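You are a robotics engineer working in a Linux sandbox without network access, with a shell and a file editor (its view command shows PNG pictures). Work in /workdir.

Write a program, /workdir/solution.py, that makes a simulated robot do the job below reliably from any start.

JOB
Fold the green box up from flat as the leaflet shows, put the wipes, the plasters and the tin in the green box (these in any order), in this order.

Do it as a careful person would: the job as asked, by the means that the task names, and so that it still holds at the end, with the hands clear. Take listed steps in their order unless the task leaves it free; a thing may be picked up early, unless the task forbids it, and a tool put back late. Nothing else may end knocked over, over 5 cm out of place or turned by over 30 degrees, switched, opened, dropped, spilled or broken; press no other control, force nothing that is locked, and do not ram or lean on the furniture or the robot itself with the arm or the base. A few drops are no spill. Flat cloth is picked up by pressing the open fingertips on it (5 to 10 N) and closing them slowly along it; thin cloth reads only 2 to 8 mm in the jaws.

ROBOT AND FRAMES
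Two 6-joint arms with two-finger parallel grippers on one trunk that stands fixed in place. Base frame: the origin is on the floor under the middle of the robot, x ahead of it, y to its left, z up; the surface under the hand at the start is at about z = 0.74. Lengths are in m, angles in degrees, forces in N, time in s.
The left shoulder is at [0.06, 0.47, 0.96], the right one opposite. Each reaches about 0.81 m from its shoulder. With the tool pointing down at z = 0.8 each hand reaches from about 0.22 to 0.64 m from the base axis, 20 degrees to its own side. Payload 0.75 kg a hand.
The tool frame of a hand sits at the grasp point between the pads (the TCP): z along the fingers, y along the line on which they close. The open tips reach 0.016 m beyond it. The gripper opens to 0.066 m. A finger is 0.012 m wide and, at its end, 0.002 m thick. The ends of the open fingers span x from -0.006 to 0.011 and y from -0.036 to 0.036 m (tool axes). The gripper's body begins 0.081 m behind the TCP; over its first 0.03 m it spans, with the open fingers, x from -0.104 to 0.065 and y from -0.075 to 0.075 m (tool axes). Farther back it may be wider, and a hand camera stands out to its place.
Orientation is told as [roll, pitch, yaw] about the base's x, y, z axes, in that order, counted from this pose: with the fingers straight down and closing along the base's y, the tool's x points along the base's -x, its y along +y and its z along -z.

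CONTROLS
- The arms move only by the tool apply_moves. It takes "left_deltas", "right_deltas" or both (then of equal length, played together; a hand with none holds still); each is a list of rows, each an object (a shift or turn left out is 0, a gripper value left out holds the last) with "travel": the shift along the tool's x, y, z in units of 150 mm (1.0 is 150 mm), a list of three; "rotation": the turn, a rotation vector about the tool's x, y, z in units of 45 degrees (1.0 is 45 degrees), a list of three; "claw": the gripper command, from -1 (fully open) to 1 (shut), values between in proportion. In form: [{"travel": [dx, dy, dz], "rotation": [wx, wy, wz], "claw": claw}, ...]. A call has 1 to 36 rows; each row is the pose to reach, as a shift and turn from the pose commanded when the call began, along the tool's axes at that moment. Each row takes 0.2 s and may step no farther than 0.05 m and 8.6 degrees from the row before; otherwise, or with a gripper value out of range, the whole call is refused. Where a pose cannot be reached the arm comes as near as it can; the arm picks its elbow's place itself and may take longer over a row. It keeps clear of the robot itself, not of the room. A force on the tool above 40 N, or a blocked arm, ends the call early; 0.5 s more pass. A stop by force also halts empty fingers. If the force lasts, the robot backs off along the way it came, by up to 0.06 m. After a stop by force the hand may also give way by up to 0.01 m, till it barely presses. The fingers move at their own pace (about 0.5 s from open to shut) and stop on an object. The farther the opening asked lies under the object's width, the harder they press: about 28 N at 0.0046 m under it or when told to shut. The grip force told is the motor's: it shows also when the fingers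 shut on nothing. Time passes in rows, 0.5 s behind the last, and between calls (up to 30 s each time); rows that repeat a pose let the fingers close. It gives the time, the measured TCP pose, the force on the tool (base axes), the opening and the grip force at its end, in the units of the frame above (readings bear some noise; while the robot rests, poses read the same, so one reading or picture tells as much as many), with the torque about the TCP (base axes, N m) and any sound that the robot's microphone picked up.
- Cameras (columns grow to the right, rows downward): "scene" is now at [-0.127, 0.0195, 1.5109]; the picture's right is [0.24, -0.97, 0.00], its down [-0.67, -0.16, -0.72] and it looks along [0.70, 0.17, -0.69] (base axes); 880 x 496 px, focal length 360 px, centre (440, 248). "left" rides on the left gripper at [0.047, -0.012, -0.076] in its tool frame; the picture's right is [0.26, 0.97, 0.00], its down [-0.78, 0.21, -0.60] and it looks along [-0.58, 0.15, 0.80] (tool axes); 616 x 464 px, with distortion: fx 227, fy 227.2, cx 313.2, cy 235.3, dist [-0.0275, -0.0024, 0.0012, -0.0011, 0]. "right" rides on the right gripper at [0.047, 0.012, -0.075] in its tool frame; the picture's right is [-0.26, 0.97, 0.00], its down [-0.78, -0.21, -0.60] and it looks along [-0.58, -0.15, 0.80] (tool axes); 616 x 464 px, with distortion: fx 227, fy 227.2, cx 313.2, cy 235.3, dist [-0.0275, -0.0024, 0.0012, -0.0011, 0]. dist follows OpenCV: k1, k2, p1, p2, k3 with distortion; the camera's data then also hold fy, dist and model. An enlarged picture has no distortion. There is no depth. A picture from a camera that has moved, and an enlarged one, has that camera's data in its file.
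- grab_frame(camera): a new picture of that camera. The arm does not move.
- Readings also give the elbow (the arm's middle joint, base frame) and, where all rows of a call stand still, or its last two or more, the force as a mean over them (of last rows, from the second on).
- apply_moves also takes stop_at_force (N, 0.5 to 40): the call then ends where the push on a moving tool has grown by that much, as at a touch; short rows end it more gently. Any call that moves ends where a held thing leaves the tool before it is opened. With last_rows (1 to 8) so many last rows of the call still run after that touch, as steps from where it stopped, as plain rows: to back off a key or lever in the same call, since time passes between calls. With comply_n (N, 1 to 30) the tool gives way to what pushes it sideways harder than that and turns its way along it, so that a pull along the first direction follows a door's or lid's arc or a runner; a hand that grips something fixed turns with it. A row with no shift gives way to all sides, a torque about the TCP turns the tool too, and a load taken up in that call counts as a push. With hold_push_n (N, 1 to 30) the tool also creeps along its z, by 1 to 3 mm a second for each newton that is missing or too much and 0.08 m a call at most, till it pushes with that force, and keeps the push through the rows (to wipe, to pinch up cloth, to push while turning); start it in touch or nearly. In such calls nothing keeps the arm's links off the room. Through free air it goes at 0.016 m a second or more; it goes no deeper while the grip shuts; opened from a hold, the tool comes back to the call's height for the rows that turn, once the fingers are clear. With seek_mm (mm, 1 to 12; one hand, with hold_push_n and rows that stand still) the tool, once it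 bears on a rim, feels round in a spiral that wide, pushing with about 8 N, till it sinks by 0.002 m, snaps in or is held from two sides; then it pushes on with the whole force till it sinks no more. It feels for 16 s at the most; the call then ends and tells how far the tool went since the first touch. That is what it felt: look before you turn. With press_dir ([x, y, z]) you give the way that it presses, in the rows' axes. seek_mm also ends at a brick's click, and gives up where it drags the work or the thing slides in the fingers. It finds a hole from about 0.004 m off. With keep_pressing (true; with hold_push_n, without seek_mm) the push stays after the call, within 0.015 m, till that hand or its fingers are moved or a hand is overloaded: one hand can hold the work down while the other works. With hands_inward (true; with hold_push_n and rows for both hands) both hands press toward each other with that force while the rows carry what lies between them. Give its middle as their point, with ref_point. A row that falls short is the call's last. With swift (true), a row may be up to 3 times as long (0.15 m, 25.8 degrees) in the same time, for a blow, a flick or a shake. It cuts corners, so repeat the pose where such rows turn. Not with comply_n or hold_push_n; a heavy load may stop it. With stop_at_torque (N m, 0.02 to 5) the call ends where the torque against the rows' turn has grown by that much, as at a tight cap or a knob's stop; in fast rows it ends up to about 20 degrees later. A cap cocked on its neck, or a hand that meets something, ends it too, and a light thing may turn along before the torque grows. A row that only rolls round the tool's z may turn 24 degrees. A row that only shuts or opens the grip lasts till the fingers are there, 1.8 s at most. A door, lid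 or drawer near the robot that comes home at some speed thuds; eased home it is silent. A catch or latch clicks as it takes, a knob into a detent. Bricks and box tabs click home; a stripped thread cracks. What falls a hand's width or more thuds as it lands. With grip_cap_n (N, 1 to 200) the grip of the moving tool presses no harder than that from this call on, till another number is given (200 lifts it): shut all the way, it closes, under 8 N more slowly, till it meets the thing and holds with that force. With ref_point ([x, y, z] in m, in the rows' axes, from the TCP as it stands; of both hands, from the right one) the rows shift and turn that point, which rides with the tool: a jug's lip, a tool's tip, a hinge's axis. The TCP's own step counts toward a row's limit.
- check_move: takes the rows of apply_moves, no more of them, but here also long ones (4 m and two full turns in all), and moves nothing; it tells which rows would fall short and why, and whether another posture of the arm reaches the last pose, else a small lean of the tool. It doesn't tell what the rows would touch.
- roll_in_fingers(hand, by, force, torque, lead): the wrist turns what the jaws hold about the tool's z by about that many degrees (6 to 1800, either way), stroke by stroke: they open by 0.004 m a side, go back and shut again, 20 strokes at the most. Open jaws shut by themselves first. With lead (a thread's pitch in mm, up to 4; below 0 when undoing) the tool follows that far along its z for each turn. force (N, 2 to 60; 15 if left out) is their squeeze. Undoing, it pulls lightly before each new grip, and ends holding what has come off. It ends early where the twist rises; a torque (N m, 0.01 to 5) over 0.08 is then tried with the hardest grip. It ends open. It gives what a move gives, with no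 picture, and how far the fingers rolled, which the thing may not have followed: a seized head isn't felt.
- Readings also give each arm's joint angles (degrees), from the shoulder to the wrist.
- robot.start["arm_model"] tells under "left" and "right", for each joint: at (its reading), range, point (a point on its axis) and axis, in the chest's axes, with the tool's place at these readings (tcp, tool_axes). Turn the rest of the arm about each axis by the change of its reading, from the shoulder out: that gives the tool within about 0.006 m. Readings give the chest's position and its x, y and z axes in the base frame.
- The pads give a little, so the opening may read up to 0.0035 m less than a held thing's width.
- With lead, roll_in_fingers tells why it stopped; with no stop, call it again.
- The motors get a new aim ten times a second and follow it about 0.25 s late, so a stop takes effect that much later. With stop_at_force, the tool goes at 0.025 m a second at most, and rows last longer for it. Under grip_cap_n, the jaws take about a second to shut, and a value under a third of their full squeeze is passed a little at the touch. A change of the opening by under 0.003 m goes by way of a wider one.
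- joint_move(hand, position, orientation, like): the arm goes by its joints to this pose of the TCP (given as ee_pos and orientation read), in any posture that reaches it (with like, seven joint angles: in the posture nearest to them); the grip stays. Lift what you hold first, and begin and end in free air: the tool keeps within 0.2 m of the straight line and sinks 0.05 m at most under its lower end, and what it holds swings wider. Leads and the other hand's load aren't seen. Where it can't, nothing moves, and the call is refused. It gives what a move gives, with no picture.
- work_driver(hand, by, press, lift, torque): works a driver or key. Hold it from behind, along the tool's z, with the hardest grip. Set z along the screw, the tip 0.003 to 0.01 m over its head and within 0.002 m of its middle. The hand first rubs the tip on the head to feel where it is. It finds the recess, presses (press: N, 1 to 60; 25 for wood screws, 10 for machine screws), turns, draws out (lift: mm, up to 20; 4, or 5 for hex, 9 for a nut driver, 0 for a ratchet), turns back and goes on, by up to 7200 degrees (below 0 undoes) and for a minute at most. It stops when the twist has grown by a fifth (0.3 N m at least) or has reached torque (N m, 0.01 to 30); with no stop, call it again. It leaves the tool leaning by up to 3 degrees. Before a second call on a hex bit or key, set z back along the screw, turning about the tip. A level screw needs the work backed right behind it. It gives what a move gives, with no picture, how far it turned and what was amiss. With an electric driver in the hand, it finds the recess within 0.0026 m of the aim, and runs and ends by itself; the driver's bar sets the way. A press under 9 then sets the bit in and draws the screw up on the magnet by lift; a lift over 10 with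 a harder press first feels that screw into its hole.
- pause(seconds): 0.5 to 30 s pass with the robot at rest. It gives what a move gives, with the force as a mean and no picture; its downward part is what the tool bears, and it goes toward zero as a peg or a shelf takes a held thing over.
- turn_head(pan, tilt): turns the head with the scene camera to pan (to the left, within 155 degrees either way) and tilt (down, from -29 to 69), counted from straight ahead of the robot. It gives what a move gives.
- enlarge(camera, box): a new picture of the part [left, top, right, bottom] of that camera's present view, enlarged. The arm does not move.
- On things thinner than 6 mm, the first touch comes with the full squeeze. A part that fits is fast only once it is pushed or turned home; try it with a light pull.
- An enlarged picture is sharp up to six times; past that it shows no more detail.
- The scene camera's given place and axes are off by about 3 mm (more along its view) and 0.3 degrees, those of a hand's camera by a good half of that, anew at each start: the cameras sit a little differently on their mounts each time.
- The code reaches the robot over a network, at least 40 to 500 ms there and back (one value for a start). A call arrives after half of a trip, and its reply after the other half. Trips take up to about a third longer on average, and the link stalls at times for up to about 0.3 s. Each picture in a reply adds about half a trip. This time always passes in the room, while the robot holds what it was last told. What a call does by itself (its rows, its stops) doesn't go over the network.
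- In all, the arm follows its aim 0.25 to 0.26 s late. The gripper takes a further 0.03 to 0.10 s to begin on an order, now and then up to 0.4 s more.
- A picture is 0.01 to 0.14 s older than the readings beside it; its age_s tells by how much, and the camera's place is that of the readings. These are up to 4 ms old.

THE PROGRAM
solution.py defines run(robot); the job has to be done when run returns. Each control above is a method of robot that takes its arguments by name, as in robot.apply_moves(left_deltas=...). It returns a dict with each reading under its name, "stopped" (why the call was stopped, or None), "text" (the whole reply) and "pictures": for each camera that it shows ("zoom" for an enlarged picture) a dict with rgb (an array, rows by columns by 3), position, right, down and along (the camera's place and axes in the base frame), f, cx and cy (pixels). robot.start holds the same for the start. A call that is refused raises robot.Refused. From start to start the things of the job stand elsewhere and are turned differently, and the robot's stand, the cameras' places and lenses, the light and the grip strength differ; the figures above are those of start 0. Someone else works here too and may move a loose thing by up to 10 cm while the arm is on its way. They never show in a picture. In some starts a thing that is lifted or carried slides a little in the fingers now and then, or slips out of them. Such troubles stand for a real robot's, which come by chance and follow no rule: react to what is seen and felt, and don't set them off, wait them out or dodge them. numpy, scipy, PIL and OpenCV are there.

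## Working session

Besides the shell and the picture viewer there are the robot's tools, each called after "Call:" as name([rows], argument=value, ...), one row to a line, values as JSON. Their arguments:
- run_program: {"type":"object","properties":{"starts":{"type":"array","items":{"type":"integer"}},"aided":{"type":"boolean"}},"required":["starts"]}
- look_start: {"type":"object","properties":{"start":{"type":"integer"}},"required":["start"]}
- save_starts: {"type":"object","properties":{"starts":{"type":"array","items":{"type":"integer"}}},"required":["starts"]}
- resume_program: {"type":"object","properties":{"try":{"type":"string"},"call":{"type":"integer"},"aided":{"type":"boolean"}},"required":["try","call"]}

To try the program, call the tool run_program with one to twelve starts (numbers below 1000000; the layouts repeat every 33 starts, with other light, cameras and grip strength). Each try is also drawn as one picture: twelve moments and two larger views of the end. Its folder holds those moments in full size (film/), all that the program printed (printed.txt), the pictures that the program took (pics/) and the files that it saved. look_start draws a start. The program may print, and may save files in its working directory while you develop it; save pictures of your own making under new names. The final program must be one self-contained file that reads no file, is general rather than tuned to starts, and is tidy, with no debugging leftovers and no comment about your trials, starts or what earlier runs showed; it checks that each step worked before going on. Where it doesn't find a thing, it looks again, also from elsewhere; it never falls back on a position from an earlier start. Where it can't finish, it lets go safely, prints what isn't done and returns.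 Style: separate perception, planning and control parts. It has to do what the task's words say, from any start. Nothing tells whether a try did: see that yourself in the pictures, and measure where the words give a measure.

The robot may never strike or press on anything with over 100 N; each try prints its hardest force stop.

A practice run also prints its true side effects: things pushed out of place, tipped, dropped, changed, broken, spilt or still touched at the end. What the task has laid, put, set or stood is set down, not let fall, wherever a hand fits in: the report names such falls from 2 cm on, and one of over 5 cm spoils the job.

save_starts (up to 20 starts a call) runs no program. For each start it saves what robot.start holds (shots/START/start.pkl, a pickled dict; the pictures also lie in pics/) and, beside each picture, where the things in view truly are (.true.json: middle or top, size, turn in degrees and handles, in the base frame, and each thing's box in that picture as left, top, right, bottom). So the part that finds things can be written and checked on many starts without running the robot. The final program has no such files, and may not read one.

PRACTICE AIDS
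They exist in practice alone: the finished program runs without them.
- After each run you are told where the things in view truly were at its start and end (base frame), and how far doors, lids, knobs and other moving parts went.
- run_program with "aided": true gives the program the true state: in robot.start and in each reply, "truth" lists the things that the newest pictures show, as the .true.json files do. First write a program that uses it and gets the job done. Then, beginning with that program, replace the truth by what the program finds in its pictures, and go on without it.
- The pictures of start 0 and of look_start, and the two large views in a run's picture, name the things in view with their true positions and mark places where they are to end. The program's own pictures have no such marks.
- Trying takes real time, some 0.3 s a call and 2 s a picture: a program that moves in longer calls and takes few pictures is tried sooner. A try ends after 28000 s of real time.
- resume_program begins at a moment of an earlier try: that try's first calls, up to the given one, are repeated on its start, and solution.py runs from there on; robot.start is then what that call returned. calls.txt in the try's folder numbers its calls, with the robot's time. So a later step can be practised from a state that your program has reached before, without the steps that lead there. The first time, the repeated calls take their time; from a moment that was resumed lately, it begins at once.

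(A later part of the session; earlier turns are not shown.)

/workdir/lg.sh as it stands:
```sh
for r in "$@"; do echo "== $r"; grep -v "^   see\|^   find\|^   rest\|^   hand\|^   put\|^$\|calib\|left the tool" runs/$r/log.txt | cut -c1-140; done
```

Call:
run_program(starts=[43,34,35,37,54,62], aided=true)

```text
start 43: the program ran to its end; ended at 985 s after 732 calls; force stops 3, the hardest at 47 N; side effects: none; picture: runs/094_start43/film.png
truly, at the start (base frame, m): green box middle [0.378, -0.051, 0.741], turned -125.0 degrees; wipes middle [0.214, -0.338, 0.762], turned -89.0 degrees; green box inside top [0.381, -0.053, 0.743], turned -125.0 degrees; plasters middle [0.294, -0.331, 0.759], turned -86.0 degrees; tin middle [0.374, -0.325, 0.761], turned -85.0 degrees; green box front wall middle [0.304, 0.002, 0.741], turned to 0.0 degrees (shut 90.0, open 0.0); green box right front ear middle [0.235, -0.099, 0.741], turned to 0.0 degrees (shut 90.0, open 0.0); green box right outer wall middle [0.304, -0.155, 0.741], turned to 0.0 degrees (shut 90.0, open 0.0); green box right wall top middle [0.286, -0.181, 0.741], turned to 0.0 degrees (shut 90.0, open 0.0); green box left front ear middle [0.376, 0.101, 0.741], turned to 0.0 degrees (shut 90.0, open 0.0); small bamboo board middle [0.299, -0.331, 0.743], turned -85.0 degrees; green box right inner wall middle [0.267, -0.207, 0.741], turned to 0.0 degrees (shut 90.0, open 0.0); green box back wall middle [0.452, -0.103, 0.741], turned to 0.0 degrees (shut 90.0, open 0.0); orange t-shirt middle [0.537, -0.331, 0.792], its own corners (two of the hem, then the upper outer ends) [[0.646, -0.306, 0.795], [0.644, -0.381, 0.79], [0.566, -0.399, 0.791], [0.567, -0.267, 0.793]],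 the middle of its top edge [0.648, -0.328, 0.791], 28% lying open; green box left outer wall middle [0.452, 0.053, 0.741], turned to 0.0 degrees (shut 90.0, open 0.0); green box right back ear middle [0.38, -0.202, 0.741], turned to 0.0 degrees (shut 90.0, open 0.0)
truly, at the end (base frame, m): green box middle [0.395, 0.009, 0.741], turned -4.0 degrees; wipes middle [0.22, -0.333, 0.762], turned -89.0 degrees; green box inside top [0.396, 0.013, 0.743], turned -4.0 degrees; plasters middle [0.391, -0.004, 0.755], turned 86.0 degrees; tin middle [0.34, 0.027, 0.757], turned 90.0 degrees; small bamboo board middle [0.3, -0.33, 0.743], turned -86.0 degrees; orange t-shirt middle [0.537, -0.331, 0.792], its own corners (two of the hem, then the upper outer ends) [[0.646, -0.306, 0.795], [0.644, -0.381, 0.79], [0.566, -0.399, 0.791], [0.567, -0.267, 0.793]], the middle of its top edge [0.648, -0.328, 0.791], 28% lying open; teal-banded bottle middle [0.215, 0.74, 0.785], turned 0.0 degrees; black-banded bottle middle [0.145, 0.715, 0.785], turned 0.0 degrees; folded blue t-shirt middle [0.545, -0.342, 0.771], turned -89.0 degrees; folded blue t-shirt middle [0.555, -0.338, 0.75], turned -91.0 degrees; red-banded bottle middle [0.145, 0.79, 0.785], turned 0.0 degrees
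truly, parts that move: green box front wall turns from 90 (shut) to 0 (open) degrees: 0 at the start, 0 to 140 on the way, 91.2 at the end; green box right front ear turns from 90 (shut) to 0 (open) degrees: 0 at the start, -6.5 to 147.4 on the way, 89.6 at the end; green box right outer wall turns from 90 (shut) to 0 (open) degrees: 0 at the start, 0 to 93.4 on the way, 89.6 at the end; green box right wall top turns from 90 (shut) to 0 (open) degrees: 0 at the start, -0.1 to 99.2 on the way, 81.3 at the end; green box left front ear turns from 90 (shut) to 0 (open) degrees: 0 at the start, -6.5 to 153.5 on the way, 89.6 at the end; green box right inner wall turns from 90 (shut) to 0 (open) degrees: 0 at the start, -0.1 to 110.5 on the way, 97.9 at the end; green box back wall turns from 90 (shut) to 0 (open) degrees: 0 at the start, 0 to 138.1 on the way, 85.3 at the end; green box left outer wall turns from 90 (shut) to 0 (open) degrees: 0 at the start, 0 to 94.2 on the way, 89.6 at the end
Interrupted (pack the wipes): stopped in row 3 (right hand): the force on the tool passed its limit at 47 N (the readings are from
Interrupted (pack the wipes): stopped in row 3 (right hand): the force on the tool passed its limit at 46 N (the readings are from
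Interrupted (pack the wipes): stopped in row 2 (right hand): the force on the tool passed its limit at 46 N (the readings are from
Left for now: gave up on: pulling the wipes within reach
Left for now: gave up on: pulling the wipes within reach
Not done: putting the wipes in
END 732 t982 (395,9,-4) F91? LF90? RF90? B85? LB90? RB90? Lo90? Lt80? Li99? Ro90? Rt81? Ri98?

start 34: the program ran to its end; ended at 773 s after 619 calls; force stops 2, the hardest at 43 N; side effects: none; picture: runs/094_start34/film.png
truly, at the start (base frame, m): green box middle [0.261, 0.209, 0.741], turned -53.0 degrees; wipes middle [0.376, -0.088, 0.762], turned -48.0 degrees; green box inside top [0.264, 0.212, 0.743], turned -53.0 degrees; plasters middle [0.432, -0.031, 0.759], turned -45.0 degrees; tin middle [0.489, 0.026, 0.761], turned -45.0 degrees; small bamboo board middle [0.436, -0.027, 0.743], turned -45.0 degrees; green box right inner wall middle [0.377, 0.057, 0.741], turned to 0.0 degrees (shut 90.0, open 0.0); green box right front ear middle [0.264, 0.058, 0.741], turned to 0.0 degrees (shut 90.0, open 0.0); green box right wall top middle [0.358, 0.082, 0.741], turned to 0.0 degrees (shut 90.0, open 0.0); green box right outer wall middle [0.338, 0.108, 0.741], turned to 0.0 degrees (shut 90.0, open 0.0); green box back wall middle [0.333, 0.264, 0.741], turned to 0.0 degrees (shut 90.0, open 0.0); green box right back ear middle [0.406, 0.167, 0.741], turned to 0.0 degrees (shut 90.0, open 0.0); green box left back ear middle [0.257, 0.361, 0.741], turned to 0.0 degrees (shut 90.0, open 0.0); green box front wall middle [0.189, 0.154, 0.741], turned to 0.0 degrees (shut 90.0, open 0.0); green box left outer wall middle [0.183, 0.31, 0.741], turned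 to 0.0 degrees (shut 90.0, open 0.0); green box left wall top middle [0.164, 0.336, 0.741], turned to 0.0 degrees (shut 90.0, open 0.0)
truly, at the end (base frame, m): green box middle [0.283, 0.179, 0.741], turned -105.0 degrees; wipes middle [0.295, 0.219, 0.758], turned -16.0 degrees; green box inside top [0.287, 0.178, 0.743], turned -105.0 degrees; plasters middle [0.299, 0.153, 0.755], turned 162.0 degrees; tin middle [0.258, 0.119, 0.757], turned -95.0 degrees; box leaflet middle [0.415, 0.676, 0.873], turned -44.0 degrees; green box left wall top middle [0.307, 0.271, 0.8], turned to 80.4 degrees (shut 90.0, open 0.0); green box left front ear middle [0.273, 0.28, 0.77], turned to 89.5 degrees (shut 90.0, open 0.0); green box left outer wall middle [0.308, 0.275, 0.771], turned to 89.6 degrees (shut 90.0, open 0.0); green box left inner wall middle [0.306, 0.268, 0.772], turned to 98.8 degrees (shut 90.0, open 0.0); green box front wall middle [0.222, 0.195, 0.771], turned to 88.2 degrees (shut 90.0, open 0.0)
truly, parts that move: green box right inner wall turns from 90 (shut) to 0 (open) degrees: 0 at the start, 0 to 109.3 on the way, 96.2 at the end; green box right front ear turns from 90 (shut) to 0 (open) degrees: 0 at the start, -5.3 to 150.8 on the way, 89.5 at the end; green box right wall top turns from 90 (shut) to 0 (open) degrees: 0 at the start, -0.1 to 99.9 on the way, 83 at the end; green box right outer wall turns from 90 (shut) to 0 (open) degrees: 0 at the start, 0 to 92.8 on the way, 89.5 at the end; green box back wall turns from 90 (shut) to 0 (open) degrees: 0 at the start, 0 to 140.9 on the way, 88.8 at the end; green box right back ear turns from 90 (shut) to 0 (open) degrees: 0 at the start, -7.9 to 150 on the way, 89.5 at the end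; green box left back ear turns from 90 (shut) to 0 (open) degrees: 0 at the start, -7.9 to 149.9 on the way, 89.5 at the end; green box front wall turns from 90 (shut) to 0 (open) degrees: 0 at the start, 0 to 139.1 on the way, 88.2 at the end
Interrupted (pinch B): stopped in row 4 (left hand): the force on the tool passed its limit at 40 N (the readings are from after t
Done: the box is folded and holds all three goods.
END 619 t773 (283,179,-105) F88 LF90 RF90? B89? LB90 RB90? Lo90 Lt80 Li99 Ro90? Rt83? Ri96?

start 35: the program ran to its end; ended at 942 s after 692 calls; force stops 3, the hardest at 40 N; side effects: none; picture: runs/094_start35/film.png
truly, at the start (base frame, m): green box middle [0.281, 0.187, 0.741], turned -63.0 degrees; wipes middle [0.522, -0.015, 0.762], turned 139.0 degrees; green box inside top [0.284, 0.188, 0.743], turned -63.0 degrees; plasters middle [0.474, -0.079, 0.759], turned 143.0 degrees; tin middle [0.426, -0.143, 0.761], turned 143.0 degrees; green box right front ear middle [0.257, 0.037, 0.741], turned to 0.0 degrees (shut 90.0, open 0.0); green box right inner wall middle [0.368, 0.016, 0.741], turned to 0.0 degrees (shut 90.0, open 0.0); green box right wall top middle [0.353, 0.044, 0.741], turned to 0.0 degrees (shut 90.0, open 0.0); green box right outer wall middle [0.339, 0.073, 0.741], turned to 0.0 degrees (shut 90.0, open 0.0); small bamboo board middle [0.471, -0.083, 0.743], turned 143.0 degrees; green box back wall middle [0.362, 0.228, 0.741], turned to 0.0 degrees (shut 90.0, open 0.0); green box left outer wall middle [0.223, 0.3, 0.741], turned to 0.0 degrees (shut 90.0, open 0.0); green box front wall middle [0.2, 0.145, 0.741], turned to 0.0 degrees (shut 90.0, open 0.0); green box left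 back ear middle [0.305, 0.336, 0.741], turned to 0.0 degrees (shut 90.0, open 0.0); green box left wall top middle [0.208, 0.329, 0.741], turned to 0.0 degrees (shut 90.0, open 0.0); green box left front ear middle [0.146, 0.255, 0.741], turned to 0.0 degrees (shut 90.0, open 0.0)
truly, at the end (base frame, m): green box middle [0.33, 0.101, 0.741], turned -113.0 degrees; wipes middle [0.351, 0.135, 0.758], turned 159.0 degrees; green box inside top [0.334, 0.1, 0.743], turned -113.0 degrees; plasters middle [0.344, 0.077, 0.755], turned 161.0 degrees; tin middle [0.298, 0.044, 0.757], turned 148.0 degrees; box leaflet middle [0.409, 0.675, 0.873], turned -44.0 degrees; green box left wall top middle [0.367, 0.189, 0.8], turned to 79.8 degrees (shut 90.0, open 0.0); green box left front ear middle [0.336, 0.202, 0.769], turned to 89.5 degrees (shut 90.0, open 0.0); green box left outer wall middle [0.368, 0.192, 0.771], turned to 89.6 degrees (shut 90.0, open 0.0); green box left inner wall middle [0.366, 0.186, 0.772], turned to 99.4 degrees (shut 90.0, open 0.0)
truly, parts that move: green box right front ear turns from 90 (shut) to 0 (open) degrees: 0 at the start, -4.6 to 151.7 on the way, 89.5 at the end; green box right inner wall turns from 90 (shut) to 0 (open) degrees: 0 at the start, 0 to 103.6 on the way, 96.4 at the end; green box right wall top turns from 90 (shut) to 0 (open) degrees: 0 at the start, 0 to 100.1 on the way, 82.8 at the end; green box right outer wall turns from 90 (shut) to 0 (open) degrees: 0 at the start, 0 to 95 on the way, 89.5 at the end; green box back wall turns from 90 (shut) to 0 (open) degrees: 0 at the start, 0 to 138.5 on the way, 88.1 at the end; green box left outer wall turns from 90 (shut) to 0 (open) degrees: 0 at the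 start, 0 to 94.7 on the way, 89.6 at the end; green box front wall turns from 90 (shut) to 0 (open) degrees: 0 at the start, 0 to 139.5 on the way, 89.8 at the end; green box left back ear turns from 90 (shut) to 0 (open) degrees: 0 at the start, -5.4 to 152.1 on the way, 89.5 at the end
Interrupted: stopped in row 4 (left hand): the force on the tool passed its limit at 40 N (the readings are from after the stop); 
Interrupted: stopped in row 4 (left hand): the force on the tool passed its limit at 40 N (the readings are from after the stop); 
Interrupted: stopped in row 5 (left hand): the force on the tool passed its limit at 40 N (the readings are from after the stop); 
Interrupted (bend B): a pose was not reached
Done: the box is folded and holds all three goods.
END 692 t939 (330,101,-113) F90? LF90 RF90? B88? LB90? RB90? Lo90 Lt80 Li99 Ro90? Rt83? Ri96?

start 37: the program ran to its end; ended at 1014 s after 669 calls; force stops 0; side effects: none; picture: runs/094_start37/film.png
truly, at the start (base frame, m): green box middle [0.316, 0.185, 0.741], turned -75.0 degrees; wipes middle [0.42, -0.117, 0.762], turned -45.0 degrees; green box inside top [0.32, 0.186, 0.743], turned -75.0 degrees; plasters middle [0.474, -0.057, 0.759], turned -42.0 degrees; tin middle [0.527, 0.003, 0.761], turned -42.0 degrees; green box back wall middle [0.403, 0.208, 0.741], turned to 0.0 degrees (shut 90.0, open 0.0); green box left back ear middle [0.371, 0.326, 0.741], turned to 0.0 degrees (shut 90.0, open 0.0); green box left outer wall middle [0.283, 0.308, 0.741], turned to 0.0 degrees (shut 90.0, open 0.0); green box right inner wall middle [0.365, 0.0, 0.741], turned to 0.0 degrees (shut 90.0, open 0.0); green box right front ear middle [0.261, 0.044, 0.741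], turned to 0.0 degrees (shut 90.0, open 0.0); green box left wall top middle [0.275, 0.34, 0.741], turned to 0.0 degrees (shut 90.0, open 0.0); green box right wall top middle [0.357, 0.031, 0.741], turned to 0.0 degrees (shut 90.0, open 0.0); green box front wall middle [0.228, 0.162, 0.741], turned to 0.0 degrees (shut 90.0, open 0.0); green box left front ear middle [0.198, 0.28, 0.741], turned to 0.0 degrees (shut 90.0, open 0.0); green box right outer wall middle [0.348, 0.062, 0.741], turned to 0.0 degrees (shut 90.0, open 0.0); green box left inner wall middle [0.267, 0.37, 0.741], turned to 0.0 degrees (shut 90.0, open 0.0)
truly, at the end (base frame, m): green box middle [0.329, 0.106, 0.741], turned -179.0 degrees; wipes middle [0.376, 0.104, 0.758], turned 91.0 degrees; green box inside top [0.329, 0.102, 0.743], turned -179.0 degrees; plasters middle [0.317, 0.081, 0.755], turned -91.0 degrees; tin middle [0.273, 0.125, 0.757], turned -168.0 degrees; green box right wall top middle [0.234, 0.105, 0.8], turned to 81.3 degrees (shut 90.0, open 0.0); green box front wall middle [0.328, 0.168, 0.771], turned to 88.4 degrees (shut 90.0, open 0.0); green box right front ear middle [0.234, 0.139, 0.77], turned to 89.5 degrees (shut 90.0, open 0.0); green box right inner wall middle [0.238, 0.105, 0.772], turned to 97.9 degrees (shut 90.0, open 0.0); green box right outer wall middle [0.231, 0.105, 0.771], turned to 89.6 degrees (shut 90.0, open 0.0); green box right back ear middle [0.234, 0.069, 0.771], turned to 89.5 degrees (shut 90.0, open 0.0); green box back wall middle [0.33, 0.043, 0.771], turned to 87.1 degrees (shut 90.0, open 0.0); green box left wall top middle [0.424, 0.107, 0.8], turned to 80.6 degrees (shut 90.0, open 0.0); green box left front ear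 middle [0.424, 0.142, 0.77], turned to 89.5 degrees (shut 90.0, open 0.0); green box left inner wall middle [0.421, 0.107, 0.772], turned to 98.6 degrees (shut 90.0, open 0.0); green box left outer wall middle [0.428, 0.107, 0.771], turned to 89.6 degrees (shut 90.0, open 0.0)
truly, parts that move: green box back wall turns from 90 (shut) to 0 (open) degrees: 0 at the start, 0 to 139.6 on the way, 87.1 at the end; green box left back ear turns from 90 (shut) to 0 (open) degrees: 0 at the start, -5.7 to 148.1 on the way, 89.5 at the end; green box left outer wall turns from 90 (shut) to 0 (open) degrees: 0 at the start, 0 to 92.9 on the way, 89.6 at the end; green box right inner wall turns from 90 (shut) to 0 (open) degrees: 0 at the start, -0.1 to 104.9 on the way, 97.9 at the end; green box right front ear turns from 90 (shut) to 0 (open) degrees: 0 at the start, -8.8 to 148.6 on the way, 89.5 at the end; green box left wall top turns from 90 (shut) to 0 (open) degrees: 0 at the start, -0.1 to 99.9 on the way, 80.6 at the end; green box right wall top turns from 90 (shut) to 0 (open) degrees: 0 at the start, -0.1 to 98.9 on the way, 81.3 at the end; green box front wall turns from 90 (shut) to 0 (open) degrees: 0 at the start, 0 to 141.3 on the way, 88.4 at the end
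Left for now: the box cannot be made out
Done: the box is folded and holds all three goods.
END 669 t1012 (329,106,-179) F88 LF90 RF90 B87 LB90? RB90 Lo90 Lt81 Li99 Ro90 Rt81 Ri98

start 54: the program ran to its end; ended at 952 s after 587 calls; force stops 0; side effects: none; picture: runs/094_start54/film.png
truly, at the start (base frame, m): green box middle [0.34, 0.219, 0.741], turned -77.0 degrees; wipes middle [0.464, -0.096, 0.762], turned -52.0 degrees; green box inside top [0.343, 0.22, 0.743], turned -77.0 degrees; plasters middle [0.524, -0.043, 0.759], turned -49.0 degrees; tin middle [0.584, 0.009, 0.761], turned -49.0 degrees; green box right inner wall middle [0.382, 0.032, 0.741], turned to 0.0 degrees (shut 90.0, open 0.0); green box right wall top middle [0.375, 0.063, 0.741], turned to 0.0 degrees (shut 90.0, open 0.0); green box right outer wall middle [0.368, 0.094, 0.741], turned to 0.0 degrees (shut 90.0, open 0.0); green box right front ear middle [0.28, 0.08, 0.741], turned to 0.0 degrees (shut 90.0, open 0.0); small bamboo board middle [0.528, -0.04, 0.743], turned -49.0 degrees; green box right back ear middle [0.454, 0.119, 0.741], turned to 0.0 degrees (shut 90.0, open 0.0); green box back wall middle [0.428, 0.239, 0.741], turned to 0.0 degrees (shut 90.0, open 0.0); green box front wall middle [0.251, 0.199, 0.741], turned to 0.0 degrees (shut 90.0, open 0.0); green box left outer wall middle [0.311, 0.343, 0.741], turned to 0.0 degrees (shut 90.0, open 0.0); green box left back ear middle [0.399, 0.358, 0.741], turned to 0.0 degrees (shut 90.0, open 0.0); green box left wall top middle [0.304, 0.375, 0.741], turned to 0.0 degrees (shut 90.0, open 0.0)
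truly, at the end (base frame, m): green box middle [0.316, 0.119, 0.741], turned 16.0 degrees; wipes middle [0.276, 0.107, 0.758], turned 105.0 degrees; green box inside top [0.314, 0.123, 0.743], turned 16.0 degrees; plasters middle [0.323, 0.144, 0.755], turned 116.0 degrees; tin middle [0.379, 0.132, 0.757], turned 13.0 degrees; box leaflet middle [0.488, 0.669, 0.873], turned -44.0 degrees; green box back wall middle [0.298, 0.179, 0.771], turned to 87.7 degrees (shut 90.0, open 0.0)
truly, parts that move: green box right inner wall turns from 90 (shut) to 0 (open) degrees: 0 at the start, -0.1 to 109.9 on the way, 98.4 at the end; green box right wall top turns from 90 (shut) to 0 (open) degrees: 0 at the start, -0.1 to 99.4 on the way, 81 at the end; green box right outer wall turns from 90 (shut) to 0 (open) degrees: 0 at the start, 0 to 94.3 on the way, 89.6 at the end; green box right front ear turns from 90 (shut) to 0 (open) degrees: 0 at the start, -6.8 to 150.1 on the way, 89.5 at the end; green box right back ear turns from 90 (shut) to 0 (open) degrees: 0 at the start, -3.8 to 150.7 on the way, 89.5 at the end; green box back wall turns from 90 (shut) to 0 (open) degrees: 0 at the start, 0 to 138.9 on the way, 87.7 at the end; green box front wall turns from 90 (shut) to 0 (open) degrees: 0 at the start, 0 to 140.2 on the way, 89 at the end; green box left outer wall turns from 90 (shut) to 0 (open) degrees: 0 at the start, 0 to 94.5 on the way, 89.6 at the end
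Done: the box is folded and holds all three goods.
END 587 t947 (316,119,16) F89? LF90? RF90? B88 LB90? RB90? Lo90? Lt81? Li98? Ro90? Rt81? Ri98?

start 62: the program ran to its end; ended at 851 s after 575 calls; force stops 0; side effects: none; picture: runs/094_start62/film.png
truly, at the start (base frame, m): green box middle [0.346, 0.206, 0.741], turned -21.0 degrees; wipes middle [0.563, 0.017, 0.762], turned 129.0 degrees; green box inside top [0.347, 0.21, 0.743], turned -21.0 degrees; plasters middle [0.504, -0.037, 0.759], turned 133.0 degrees; tin middle [0.445, -0.092, 0.761], turned 133.0 degrees; small bamboo board middle [0.5, -0.041, 0.743], turned 133.0 degrees; green box right front ear middle [0.428, 0.079, 0.741], turned to 0.0 degrees (shut 90.0, open 0.0); green box front wall middle [0.313, 0.122, 0.741], turned to 0.0 degrees (shut 90.0, open 0.0); green box right outer wall middle [0.465, 0.16, 0.741], turned to 0.0 degrees (shut 90.0, open 0.0); green box right wall top middle [0.495, 0.149, 0.741], turned to 0.0 degrees (shut 90.0, open 0.0); green box left outer wall middle [0.227, 0.252, 0.741], turned to 0.0 degrees (shut 90.0, open 0.0); green box right inner wall middle [0.525, 0.137, 0.741], turned to 0.0 degrees (shut 90.0, open 0.0); green box left front ear middle [0.2, 0.167, 0.741], turned to 0.0 degrees (shut 90.0, open 0.0); green box left wall top middle [0.197, 0.264, 0.741], turned to 0.0 degrees (shut 90.0, open 0.0); green box back wall middle [0.379, 0.291, 0.741], turned to 0.0 degrees (shut 90.0, open 0.0); green box left back ear middle [0.264, 0.334, 0.741], turned to 0.0 degrees (shut 90.0, open 0.0)
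truly, at the end (base frame, m): green box middle [0.323, 0.08, 0.741], turned -60.0 degrees; wipes middle [0.301, 0.115, 0.758], turned 27.0 degrees; green box inside top [0.327, 0.082, 0.743], turned -60.0 degrees; plasters middle [0.344, 0.076, 0.755], turned 40.0 degrees; tin middle [0.344, 0.017, 0.757], turned 41.0 degrees; box leaflet middle [0.458, 0.639, 0.873], turned -44.0 degrees; green box left wall top middle [0.276, 0.162, 0.8], turned to 80.6 degrees (shut 90.0, open 0.0); green box left back ear middle [0.306, 0.18, 0.77], turned to 89.5 degrees (shut 90.0, open 0.0)
truly, parts that move: green box right front ear turns from 90 (shut) to 0 (open) degrees: 0 at the start, -6.8 to 149 on the way, 89.5 at the end; green box front wall turns from 90 (shut) to 0 (open) degrees: 0 at the start, 0 to 140.9 on the way, 86.9 at the end; green box right outer wall turns from 90 (shut) to 0 (open) degrees: 0 at the start, 0 to 94.7 on the way, 89.5 at the end; green box right wall top turns from 90 (shut) to 0 (open) degrees: 0 at the start, -0.1 to 99.9 on the way, 85.6 at the end; green box left outer wall turns from 90 (shut) to 0 (open) degrees: 0 at the start, 0 to 94.7 on the way, 89.6 at the end; green box right inner wall turns from 90 (shut) to 0 (open) degrees: 0 at the start, 0 to 98.6 on the way, 93.6 at the end; green box left front ear turns from 90 (shut) to 0 (open) degrees: 0 at the start, -9.4 to 150 on the way, 89.5 at the end; green box left wall top turns from 90 (shut) to 0 (open) degrees: 0 at the start, 0 to 99.6 on the way, 80.6 at the end
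Done: the box is folded and holds all three goods.
END 575 t848 (323,80,-60) F87? LF90? RF90? B88? LB90 RB90? Lo90? Lt81 Li99? Ro90? Rt86? Ri94?
```

```bash
cd /workdir; sed -n '/pulling/,$p' runs/094_start43/log.txt | cut -c1-170 | head -24; tail -95 runs/094_start43/trace.txt | grep " r " | cut -c1-60 | head -30; echo; sh lg.sh 094_start35 | grep -v " s  " | head -32; sed -n '/packing the tin/,$p' runs/094_start37/log.txt | cut -c1-130
```

```text
 850 s  pulling the wipes within reach
   rest 625 wipes r 0.80 [-1.2 -1.8 -3. ] y-1
  !! stop 630 stopped in row 3 (right hand): the force on the tool passed its limit at 47 N (the readings are from after the r[5. 3. 6.]
Interrupted (pack the wipes): stopped in row 3 (right hand): the force on the tool passed its limit at 47 N (the readings are from after the stop); the commanded pose is 
   see 642 sl s275 d0.06 err 0.8 0.4 0.4 
 888 s  packing the wipes
   find 644 wipes s 0.27 [316.4 -11.9  -3.3] y-89
   find 645 wipes s 0.54 [ 2.1 -1.5 -3.6] y+0
   find 646 wipes s 0.44 [ 3.5 -1.8 -3.1] y+4
   find 647 wipes s 0.05 [-285.7 1110.1   -2.8] y-46
   find 652 wipes s 0.22 [316.8 -12.7  -3.2] y-89
   find 653 wipes s 0.72 [ 2.1 -1.1 -3.7] y+0
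 896 s  pulling the wipes within reach
   rest 656 wipes r 0.77 [-0.7 -2.2 -3.3] y-1
  !! stop 660 stopped in row 3 (right hand): the force on the tool passed its limit at 46 N (the readings are from after the r[4. 2. 6.]
Interrupted (pack the wipes): stopped in row 3 (right hand): the force on the tool passed its limit at 46 N (the readings are from after the stop); the commanded pose is 
   see 672 sl s271 d0.06 err 1.1 0.3 0.4 
 930 s  packing the wipes
   find 674 wipes s 0.26 [314.5 -13.5  -3.3] y-89
   find 675 wipes s 0.56 [ 2.4 -1.9 -3.6] y+1
   find 676 wipes s 0.45 [ 4.9 -2.1 -3. ] y+7
   find 681 wipes s 0.27 [315.  -14.6  -3.3] y-89
   find 682 wipes s 0.72 [ 2.3 -1.5 -3.7] y+0
 939 s  pulling the wipes within reach
525 r [435.5  -7.  801.5] w50.2 g0 F1,1,-0 (415,85,-78) F91?
532 r [438.4 -18.7 884.7] w50.2 g0 F2,1,1 (415,85,-78) F91? 
567 r [ 297.7 -450.  1050.3] w65.9 g0 F-0,-1,-0 (395,7,-4) F
568 r [ 376.8 -327.5  855.5] w65.9 g0 F0,-1,1 (395,7,-4) F91
570 r [ 376.6 -327.5  854.3] w65.9 g0 F0,0,1 (395,7,-4) F91 
572 r [ 374.6 -324.8  798.3] w65.9 g0 F1,0,1 (395,7,-4) F91 
573 r [ 373.4 -325.4  785.1] w65.9 g0 F0,-0,1 (395,7,-4) F91
574 r [ 372.7 -325.3  760. ] w48.4 g19 F1,0,2 (395,7,-4) F91
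575 r [ 371.5 -325.9  758.8] w48.4 g19 F-0,0,-2 (395,7,-4) F
576 r [ 370.8 -326.9  834. ] w48.4 g20 F-2,-3,-0 (395,7,-4) 
580 r [337.6  22.8 834.1] w48.4 g19 F-3,-4,-1 (395,7,-4) F91
581 r [338.3  23.3 834.6] w48.4 g20 F-3,-5,-1 (395,7,-4) F91
582 r [338.3  25.4 835.1] w48.4 g19 F-2,-3,-0 (395,7,-4) F91
583 r [339.1  24.5 834.7] w48.4 g20 F0,-0,1 (395,7,-4) F91 L
584 r [338.7  24.9 784.8] w48.4 g19 F1,1,0 (395,7,-4) F91 LF
585 r [338.1  25.  784. ] w48.4 g20 F-1,-0,6 (395,7,-4) F91 
586 r [339.   24.6 752.9] w55.6 g0 F1,1,-0 (395,9,-4) F91 LF
587 r [338.5  22.9 748.4] w55.6 g0 F-1,1,-1 (395,9,-4) F91 L
594 r [338.7  24.8 853.8] w59.4 g0 F1,1,-1 (395,9,-4) F91 LF
595 r [ 297.8 -331.7  854.3] w59.4 g0 F2,1,-0 (395,9,-4) F91
597 r [ 297.3 -332.4  854.5] w59.4 g0 F1,-0,0 (395,9,-4) F91
599 r [ 295.7 -331.6  792.7] w59.4 g0 F0,0,1 (395,9,-4) F91 
600 r [ 295.7 -331.3  779.1] w59.4 g0 F0,0,-0 (395,9,-4) F91
601 r [ 293.8 -331.3  778.8] w59.4 g0 F0,-1,-2 (395,9,-4) F9
602 r [ 293.1 -330.   778.9] w59.4 g0 F0,-0,1 (395,9,-4) F91
603 r [ 294.4 -329.1  759.1] w40.6 g19 F0,-1,8 (395,9,-4) F9
604 r [ 294.1 -329.7  758. ] w40.6 g19 F0,0,-2 (395,9,-4) F9
605 r [ 294.3 -331.1  834.6] w40.6 g19 F-3,-3,-0 (395,9,-4) 
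609 r [389.   -2.  834.6] w40.6 g19 F3,4,-2 (395,9,-4) F91 L
610 r [389.3  -4.1 834.8] w40.6 g19 F1,2,-1 (395,9,-4) F91 L

== 094_start35
17 t21 pinch B  | (281,187,-63) 
33 t44 pinch B  | (279,186,-63) B18
49 t67 pinch B  | (276,184,-63) B28
69 t94 raise B  | (273,183,-63) B35
83 t111 move {'x': 0} -> [305. 193. -63.] | (262,178,-64) B52
  !! stop 92 stopped in row 4 (left hand): the force on the tool passed its limit at 40 N (the readings are from after the  l[ 5. -5.  7.]
Interrupted: stopped in row 4 (left hand): the force on the tool passed its limit at 40 N (the readings are from after the stop); the comman
103 t136 move {'x': 0} -> [306. 195. -63.] | (264,178,-64) B52
  !! stop 112 stopped in row 4 (left hand): the force on the tool passed its limit at 40 N (the readings are from after the  l[15. -4.  6.]
Interrupted: stopped in row 4 (left hand): the force on the tool passed its limit at 40 N (the readings are from after the stop); the comman
123 t161 move {'x': 0} -> [302. 196. -64.] | (275,179,-64) B52
  !! stop 132 stopped in row 5 (left hand): the force on the tool passed its limit at 40 N (the readings are from after the  l[13.  0.  7.]
Interrupted: stopped in row 5 (left hand): the force on the tool passed its limit at 40 N (the readings are from after the stop); the comman
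143 t185 bend B  | (285,183,-65) B51
  !! 153 [('left hand out of reach, approached as far as the arm can', "row 11 (row 11: the arm would meet the robot's body; short by 0.004 
Interrupted (bend B): a pose was not reached
  !! 156 [('left hand out of reach, approached as far as the arm can', "row 1 (row 1: the arm would meet the robot's body; short by 0.013 m 
165 t217 move {'wall': 'B'} -> [ 352.  151. -122.] | (266,179,-62) B73
176 t236 pinch F  | (354,146,-122) B73
192 t259 pinch F  | (356,145,-122) F20 B73
211 t285 pinch F  | (359,143,-122) F31 B73
230 t310 raise F  | (364,140,-122) F39 B73
244 t327 bend F  | (376,132,-122) F56 B73
257 t348 ear LF  | (380,132,-122) F75 B73
272 t369 move {'wall': 'F'} -> [355. 207. -80.] | (375,129,-125) F74 LF78 B73
284 t386 ear RF  | (362,202,-79) F72 LF77 B73
297 t406 ear LB  | (359,201,-77) F70 LF77 RF78 B73
309 t426 move {'wall': 'B'} -> [ 324.  232. -106.] | (359,198,-76) F70 LF77 RF78 B73 LB79
320 t440 ear RB  | (330,229,-106) F70 LF77 RF78 B73 LB79
334 t460 move {'wall': 'B'} -> [272. 203. -79.] | (338,230,-110) F70 LF77 RF78 B74 LB78 RB78
347 t476 tip L {'wall': 'B'} | (280,199,-80) F69 LF77 RF78 B73 LB78 RB78
 717 s  packing the tin
   find 460 tin s 1.00 [ 8.7 -2.7 -2.5] y+0
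458 t717 move {'wall': 'F'} -> [ 317.  103. -186.] | (326,120,-111) F89? LF90 RF90? B87? LB90 RB90? Lo90 Lt80 Li99 Ro90? Rt81? Ri9
   see 463 sl s207 d0.16 RF err 6.1 -1.5 0.2 
   see 471 sl s79 d0.50 R RF B err 6.3 -0.3 0.2 
 739 s  packing the tin
   find 473 tin s 1.00 [ 8.8 -2.8 -2.5] y+0
471 t739 pack tin left spin300 p-34 r0 w66 slot[ 58. -12.] | (310,105,175) F89 LF90 RF90 B87 LB90 RB90? Lo90 Lt80 Li99 Ro90 Rt81 R
   rest 476 tin l 1.00 [ 5.5 -2.1 -0.4] y+0
   rest 478 tin l 0.90 [ 6.7 -2.8 -0.1] y+0
   see 487 sl s48 d0.51 B err 6.7 0.1 0.5 
   hand 488 tin l 1.00 [ 5.2 -1.5  1.2] y+0
   set 496 t[56 -5 16]
   see 498 sl s37 d0.71 R B RB err 13.9 -0.6 2.2 
   see 505 sl s117 d0.37 B err 6.9 -0.7 0.5 
   see 505 sl s126 d0.27 B err 5.9 -0.8 0.6 
   see 505 sl s38 d0.76 R L B err 12.5 -2.1 2.1 
   see 505 sl s93 d0.54 B err 6.0 -3.6 -0.2 B+4
   see 505 sl s130 d0.26 B err 7.3 0.4 0.7 
   see 512 sl s185 d0.23 B LB err 5.9 -5.0 -0.1 
   see 512 sl s212 d0.16 err 5.0 -4.5 0.1 
   see 512 sl s185 d0.22 R LB err 8.8 -5.5 -0.2 
   see 512 sl s187 d0.23 B LB err 6.6 -5.2 -0.2 
   see 512 sl s205 d0.18 LB err 6.1 -4.8 -0.0 
   put  513 tin l 0.44 [ 5.3 -0.3 -2.5] y+0 tilt4/0
   put  514 tin s 1.00 [ 4.6 -3.5  0.8] y+0
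 804 s  packing the plasters
   find 516 plasters s 1.00 [ 7.1 -4.7 -3.1] y+1
514 t804 pack plasters left spin180 p-34 r0 w60 slot[ 2. 18.] | (311,114,175) F89 LF90 RF90 B87 LB90 RB90? Lo90 Lt80 Li99 Ro90 Rt8
   rest 519 plasters l 1.00 [ 5.8 -1.1 -2.2] y+0
   rest 521 plasters l 1.00 [ 5.5 -1.1 -1. ] y+0
   see 528 sl s124 d0.29 R L LB err 4.6 -4.2 -0.1 
   hand 529 plasters l 1.00 [ 4.7 -2.6  0.8] y-0
   set 534 t[65 -6 16] p[-2 19 14]y0
   see 536 sl s130 d0.23 R LB err 4.6 -2.8 -0.1 
   put  537 plasters l 0.58 [ 3.8 -0.2  1.3] y+1
   put  538 plasters s 0.93 [ 4.4 -2.5 -1.1] y+3 tilt6/0
 834 s  packing the wipes
   find 540 wipes s 0.33 [238.4 202.9  -3.4] y+79
   find 541 wipes s 1.00 [ 6.6 -4.3 -3.2] y-0
538 t834 pack wipes right spin180 p24 r0 w64 slot[-50. -18.] | (309,114,175) F89 LF90 RF90? B87 LB90 RB90? Lo90 Lt80 Li99 Ro90 Rt8
   rest 546 wipes r 1.00 [ 0.7 -5.6 -2.4] y+1
   rest 548 wipes r 1.00 [ 0.5 -5.2 -1.6] y+0
   see 556 sr s118 d0.27 R LB err 4.3 -3.1 -0.1 
   hand 557 wipes r 1.00 [ 3.5 -4.4 -0.7] y+0
   set 566 t[ 54 -20  16] p[11 24 14]y-1 w[-34 -15  17]y-1
   see 568 sr s46 d0.65 R L B err -21.6 -2.4 0.4 
   see 573 s s-140 d4.48 R F L B err 186.5 486.3 -46.5 
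   see 573 s s-160 d6.21 R F L B err 174.2 501.7 -49.0 
   see 573 s s-61 d1.87 R F L B err 203.0 469.2 -46.3 
   see 573 s s-140 d4.59 R F L B err 185.0 486.9 -46.6 
   see 573 s s-146 d4.69 R F L B err 187.9 485.5 -46.5 
   see 578 sl s-198 d3.37 R F L B err 182.9 485.1 -45.0 F+21 B+7
   see 578 sl s-214 d3.69 R F L B err 172.7 496.7 -46.2 F+20 B+6
   see 578 sl s-129 d2.26 R F L B err 200.0 468.3 -44.8 F+19 B+7
   see 578 sl s-160 d3.85 B F L R RB err 180.5 449.0 -50.1 B-32
   see 578 sl s-209 d3.54 R F L B err 180.0 488.6 -45.6 F+21 B+11
   see 585 sl s-184 d3.14 R F L B err 188.0 485.8 -45.5 F+20 B+19
   see 585 sl s-186 d3.21 R F L B err 178.8 496.0 -46.5 F+20 B+18
   see 585 sl s-130 d2.19 RF B F L R RB err 202.6 470.9 -45.3 F+19 B+19
   see 585 sl s-301 d9.06 B F LB L R err 176.0 476.6 -57.3 
   see 585 sl s-191 d3.23 B F L R RB err 187.1 486.7 -45.5 F+20 B+19
Left for now: the box cannot be made out
   see 588 s s168 d0.10 err 4.1 -1.0 0.0 
   find 590 tin s 1.00 [ 3.9 -0.5  1.3] y+0
   find 592 plasters s 0.66 [ 0.4 -0.8 10. ] y-1
   find 595 plasters s 0.68 [ 0.3 -0.7 10. ] y-1
   find 598 plasters s 0.54 [ 2.9 -4.1  1. ] y+0
   find 601 plasters s 0.58 [ 4.  -2.1  1. ] y-0
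   find 603 plasters l 0.62 [ 6.8 -4.9  1.3] y-6
   find 603 plasters l 0.67 [ 7.8 -6.2  1.1] y-1
   find 607 plasters r 0.54 [8.  0.4 1. ] y+1
   find 611 plasters l 0.88 [ 6.8 -3.3  2.1] y-6
   find 613 wipes s 0.47 [297.2 -31.7   0.7] y-56
   find 614 wipes s 0.42 [ -6.1 -21.9   0.9] y-88
   find 615 wipes s 0.17 [-16.8  22.    1. ] y-90
   find 620 wipes s 0.32 [300.9  -5.1   0.7] y+55
   find 621 wipes s 1.00 [ 4.6 -0.5  0.6] y-0
 956 s  packing the wipes
   find 623 wipes s 0.32 [300.3  -5.7   0.6] y+57
   find 624 wipes s 1.00 [ 4.7 -0.4  0.6] y-0
621 t956 pack wipes left spin0 p0 r0 w53 slot[-48.   0.] | (328,103,-180) F88? LF90? RF90? B87? LB90? RB90? Lo90? Lt80? Li99? Ro90
   rest 627 wipes l 1.00 [ 4.2 -1.8  2.7] y+1
   rest 629 wipes l 0.98 [ 4.5 -1.9  2.6] y+0
   see 636 sl s126 d0.28 R L B err 5.0 -2.2 -0.5 
   hand 637 wipes l 1.00 [ 3.5 -0.9  2.2] y+0
   set 645 t[ 56 -20  16] p[12 25 14]y-2 w[-47   3  17]y0
   see 647 sl s197 d0.12 err 3.8 -1.7 -0.7 
   put  648 wipes l 0.95 [ 4.2 -1.1  3.6] y+0
   see 651 s s168 d0.10 err 3.8 -1.6 -0.7 
   find 653 tin s 1.00 [ 3.3 -0.3  1.2] y+0
   find 655 plasters s 0.62 [ 3. -0.  1.] y-1
   find 658 plasters s 0.65 [-0.3 -0.7  9.9] y-0
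   find 661 plasters s 0.41 [-3.2 -4.9 10.1] y+7
   find 664 plasters s 0.46 [ 4.3 -1.7  1.1] y-0
   find 666 plasters l 0.75 [ 4.8 -3.5  1. ] y-1
   find 668 wipes s 0.37 [283.2 -18.4   0.8] y-56
   find 669 wipes s 0.74 [ 3.4 -1.7  1.1] y-1
Done: the box is folded and holds all three goods.
END 669 t1012 (329,106,-179) F88 LF90 RF90 B87 LB90? RB90 Lo90 Lt81 Li99 Ro90 Rt81 Ri98
```

```bash
cd /workdir; grep -E "^(62[3-9]|63[0-2]) " runs/094_start43/trace.txt | cut -c1-60; grep -E "^(8[4-9]|9[0-3]|10[89]|11[0-2]) " runs/094_start35/trace.txt | cut -c1-90; cat lk.py | head -30; python3 lk.py show 094_start37:471 094_start37:487
```

```text
623 r [390.2  -4.8 855.2] w30.2 g0 F2,2,0 (395,9,-4) F91 LF9
624 r [ 290.5 -253.6  883.6] w30.2 g0 F2,2,0 (395,9,-4) F91 
626 r [ 215.  -339.   854.6] w30.2 g0 F0,-1,2 (395,9,-4) F91
627 r [ 214.3 -339.7  779.6] w30.2 g0 F-2,-0,1 (395,9,-4) F9
628 r [ 216.3 -338.7  778.6] w30.1 g0 F-3,-8,33 (395,9,-4) F
629 r [ 217.2 -338.8  777.2] w30.2 g0 F-4,-5,39 (395,9,-4) F
630 r [ 217.6 -338.3  777.1] w30.2 g0 F-3,-1,10 (395,9,-4) F
631 r [ 217.9 -337.2  778. ] w30.2 g0 F-0,0,-1 (395,9,-4) F9
632 r [ 219.5 -336.   807.9] w66.0 g0 F1,0,-1 (395,9,-4) F91
84 l [339.5 218.3 833.9] w47.7 g0 F0,0,-1 (262,178,-64) B52 
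85 l [339.4 219.5 855.6] w47.7 g0 F1,-3,-1 (262,178,-64) B52 
88 l [259.6 178.6 856. ] w65.7 g0 F1,-0,2 (262,178,-64) B52 
89 l [258.8 178.5 747.4] w65.7 g0 F-1,1,1 (262,178,-64) B52 
90 l [259.2 177.9 747.3] w65.7 g0 F-1,1,12 (262,178,-64) B52 
91 l [260.  176.9 744.1] w65.6 g0 F-0,0,19 (262,178,-64) B52 
92 l [260.1 177.  744.1] w65.6 g0 F-2,-0,8 (264,178,-64) B52 
93 l [261.9 176.8 744.9] w65.7 g0 F-1,1,-1 (264,178,-64) B52 
108 l [260.9 181.  746.6] w65.7 g0 F0,-1,-1 (264,178,-64) B52 
109 l [260.4 180.5 746.3] w65.7 g0 F0,0,-2 (264,178,-64) B52 
110 l [259.9 179.4 746.8] w65.7 g0 F-2,2,10 (264,178,-64) B52 
111 l [262.7 178.4 744.5] w65.7 g0 F1,-2,18 (264,178,-64) B52 
112 l [262.6 178.4 744.4] w65.5 g0 F-1,1,7 (275,179,-64) B52 
"""replay saved looks: lk.py show run call... | lk.py all run..."""
from dv import *
def load_look(f):
    d=pickle.load(open(f,'rb')); pics=[]
    for data,src,rd in d['pics']:
        data=dict(data,rgb=cv2.imdecode(data['rgb'],1)); p=Picture(data,src,rd); p.data=data; pics.append(p)
    return d,pics
def rdir(r): return glob.glob('/workdir/runs/%s*'%r)[0]
if __name__=='__main__':
  if sys.argv[1]=='show':
    ims=[];labs=[]
    for a in sys.argv[2:]:
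        r,c=a.split(':'); d,pics=load_look(rdir(r)+'/looks/%s.pkl'%c); s=sight_box(d['prior'],pics,d['changed'],d['reaches'] or (16,10,6,4,3))
        print(a,'s%.0f d%.2f'%(s.score,s.doubt),s.wrong,errors(s.box,d['T']))
        for p in pics: s.belief.locate(p); ims.append(draw(p,s.box)); labs.append(a)
    cv2.imwrite('v/a.png',tile(ims,4 if len(ims)>4 else 2,0.75 if len(ims)>4 else 1,labs))
  else:
    for r in sys.argv[2:]:
        out=[]
        for f in sorted(glob.glob(rdir(r)+'/looks/*.pkl'),key=lambda f:int(os.path.basename(f)[:-4])):
            d,pics=load_look(f); pr=d['prior']; t=true_box(d['T']); 
            if abs(wrap(pr.x[2]-t.yaw))>90:
                sw=str.maketrans('FBLR','BFRL'); t=Box(np.r_[t.state[:2],t.yaw+180,[t.angle[h.translate(sw)] for h in HINGES]])
            for k,h in enumerate(HINGES):
                if abs(pr.x[3+k]-t.angle[h])>12 and h not in d['changed'] and h[0] not in d['changed']: pr.x[3+k]=t.angle[h]
            s=sight_box(pr,pics,d['changed'],d['reaches'] or (16,10,6,4,3)); e=errors(s.box,d['T']).split()[4:]
            out.append('%s:%.2f%s'%(os.path.basename(f)[:-4],s.doubt,'['+' '.join(e)+']' if e else ''))
        print(r,' '.join(out))
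094_start37:471 s79 d0.50 {'RF', 'B', 'R'} err 6.3 -0.3 0.2 
094_start37:487 s48 d0.51 {'B'} err 6.7 0.1 0.5 
```

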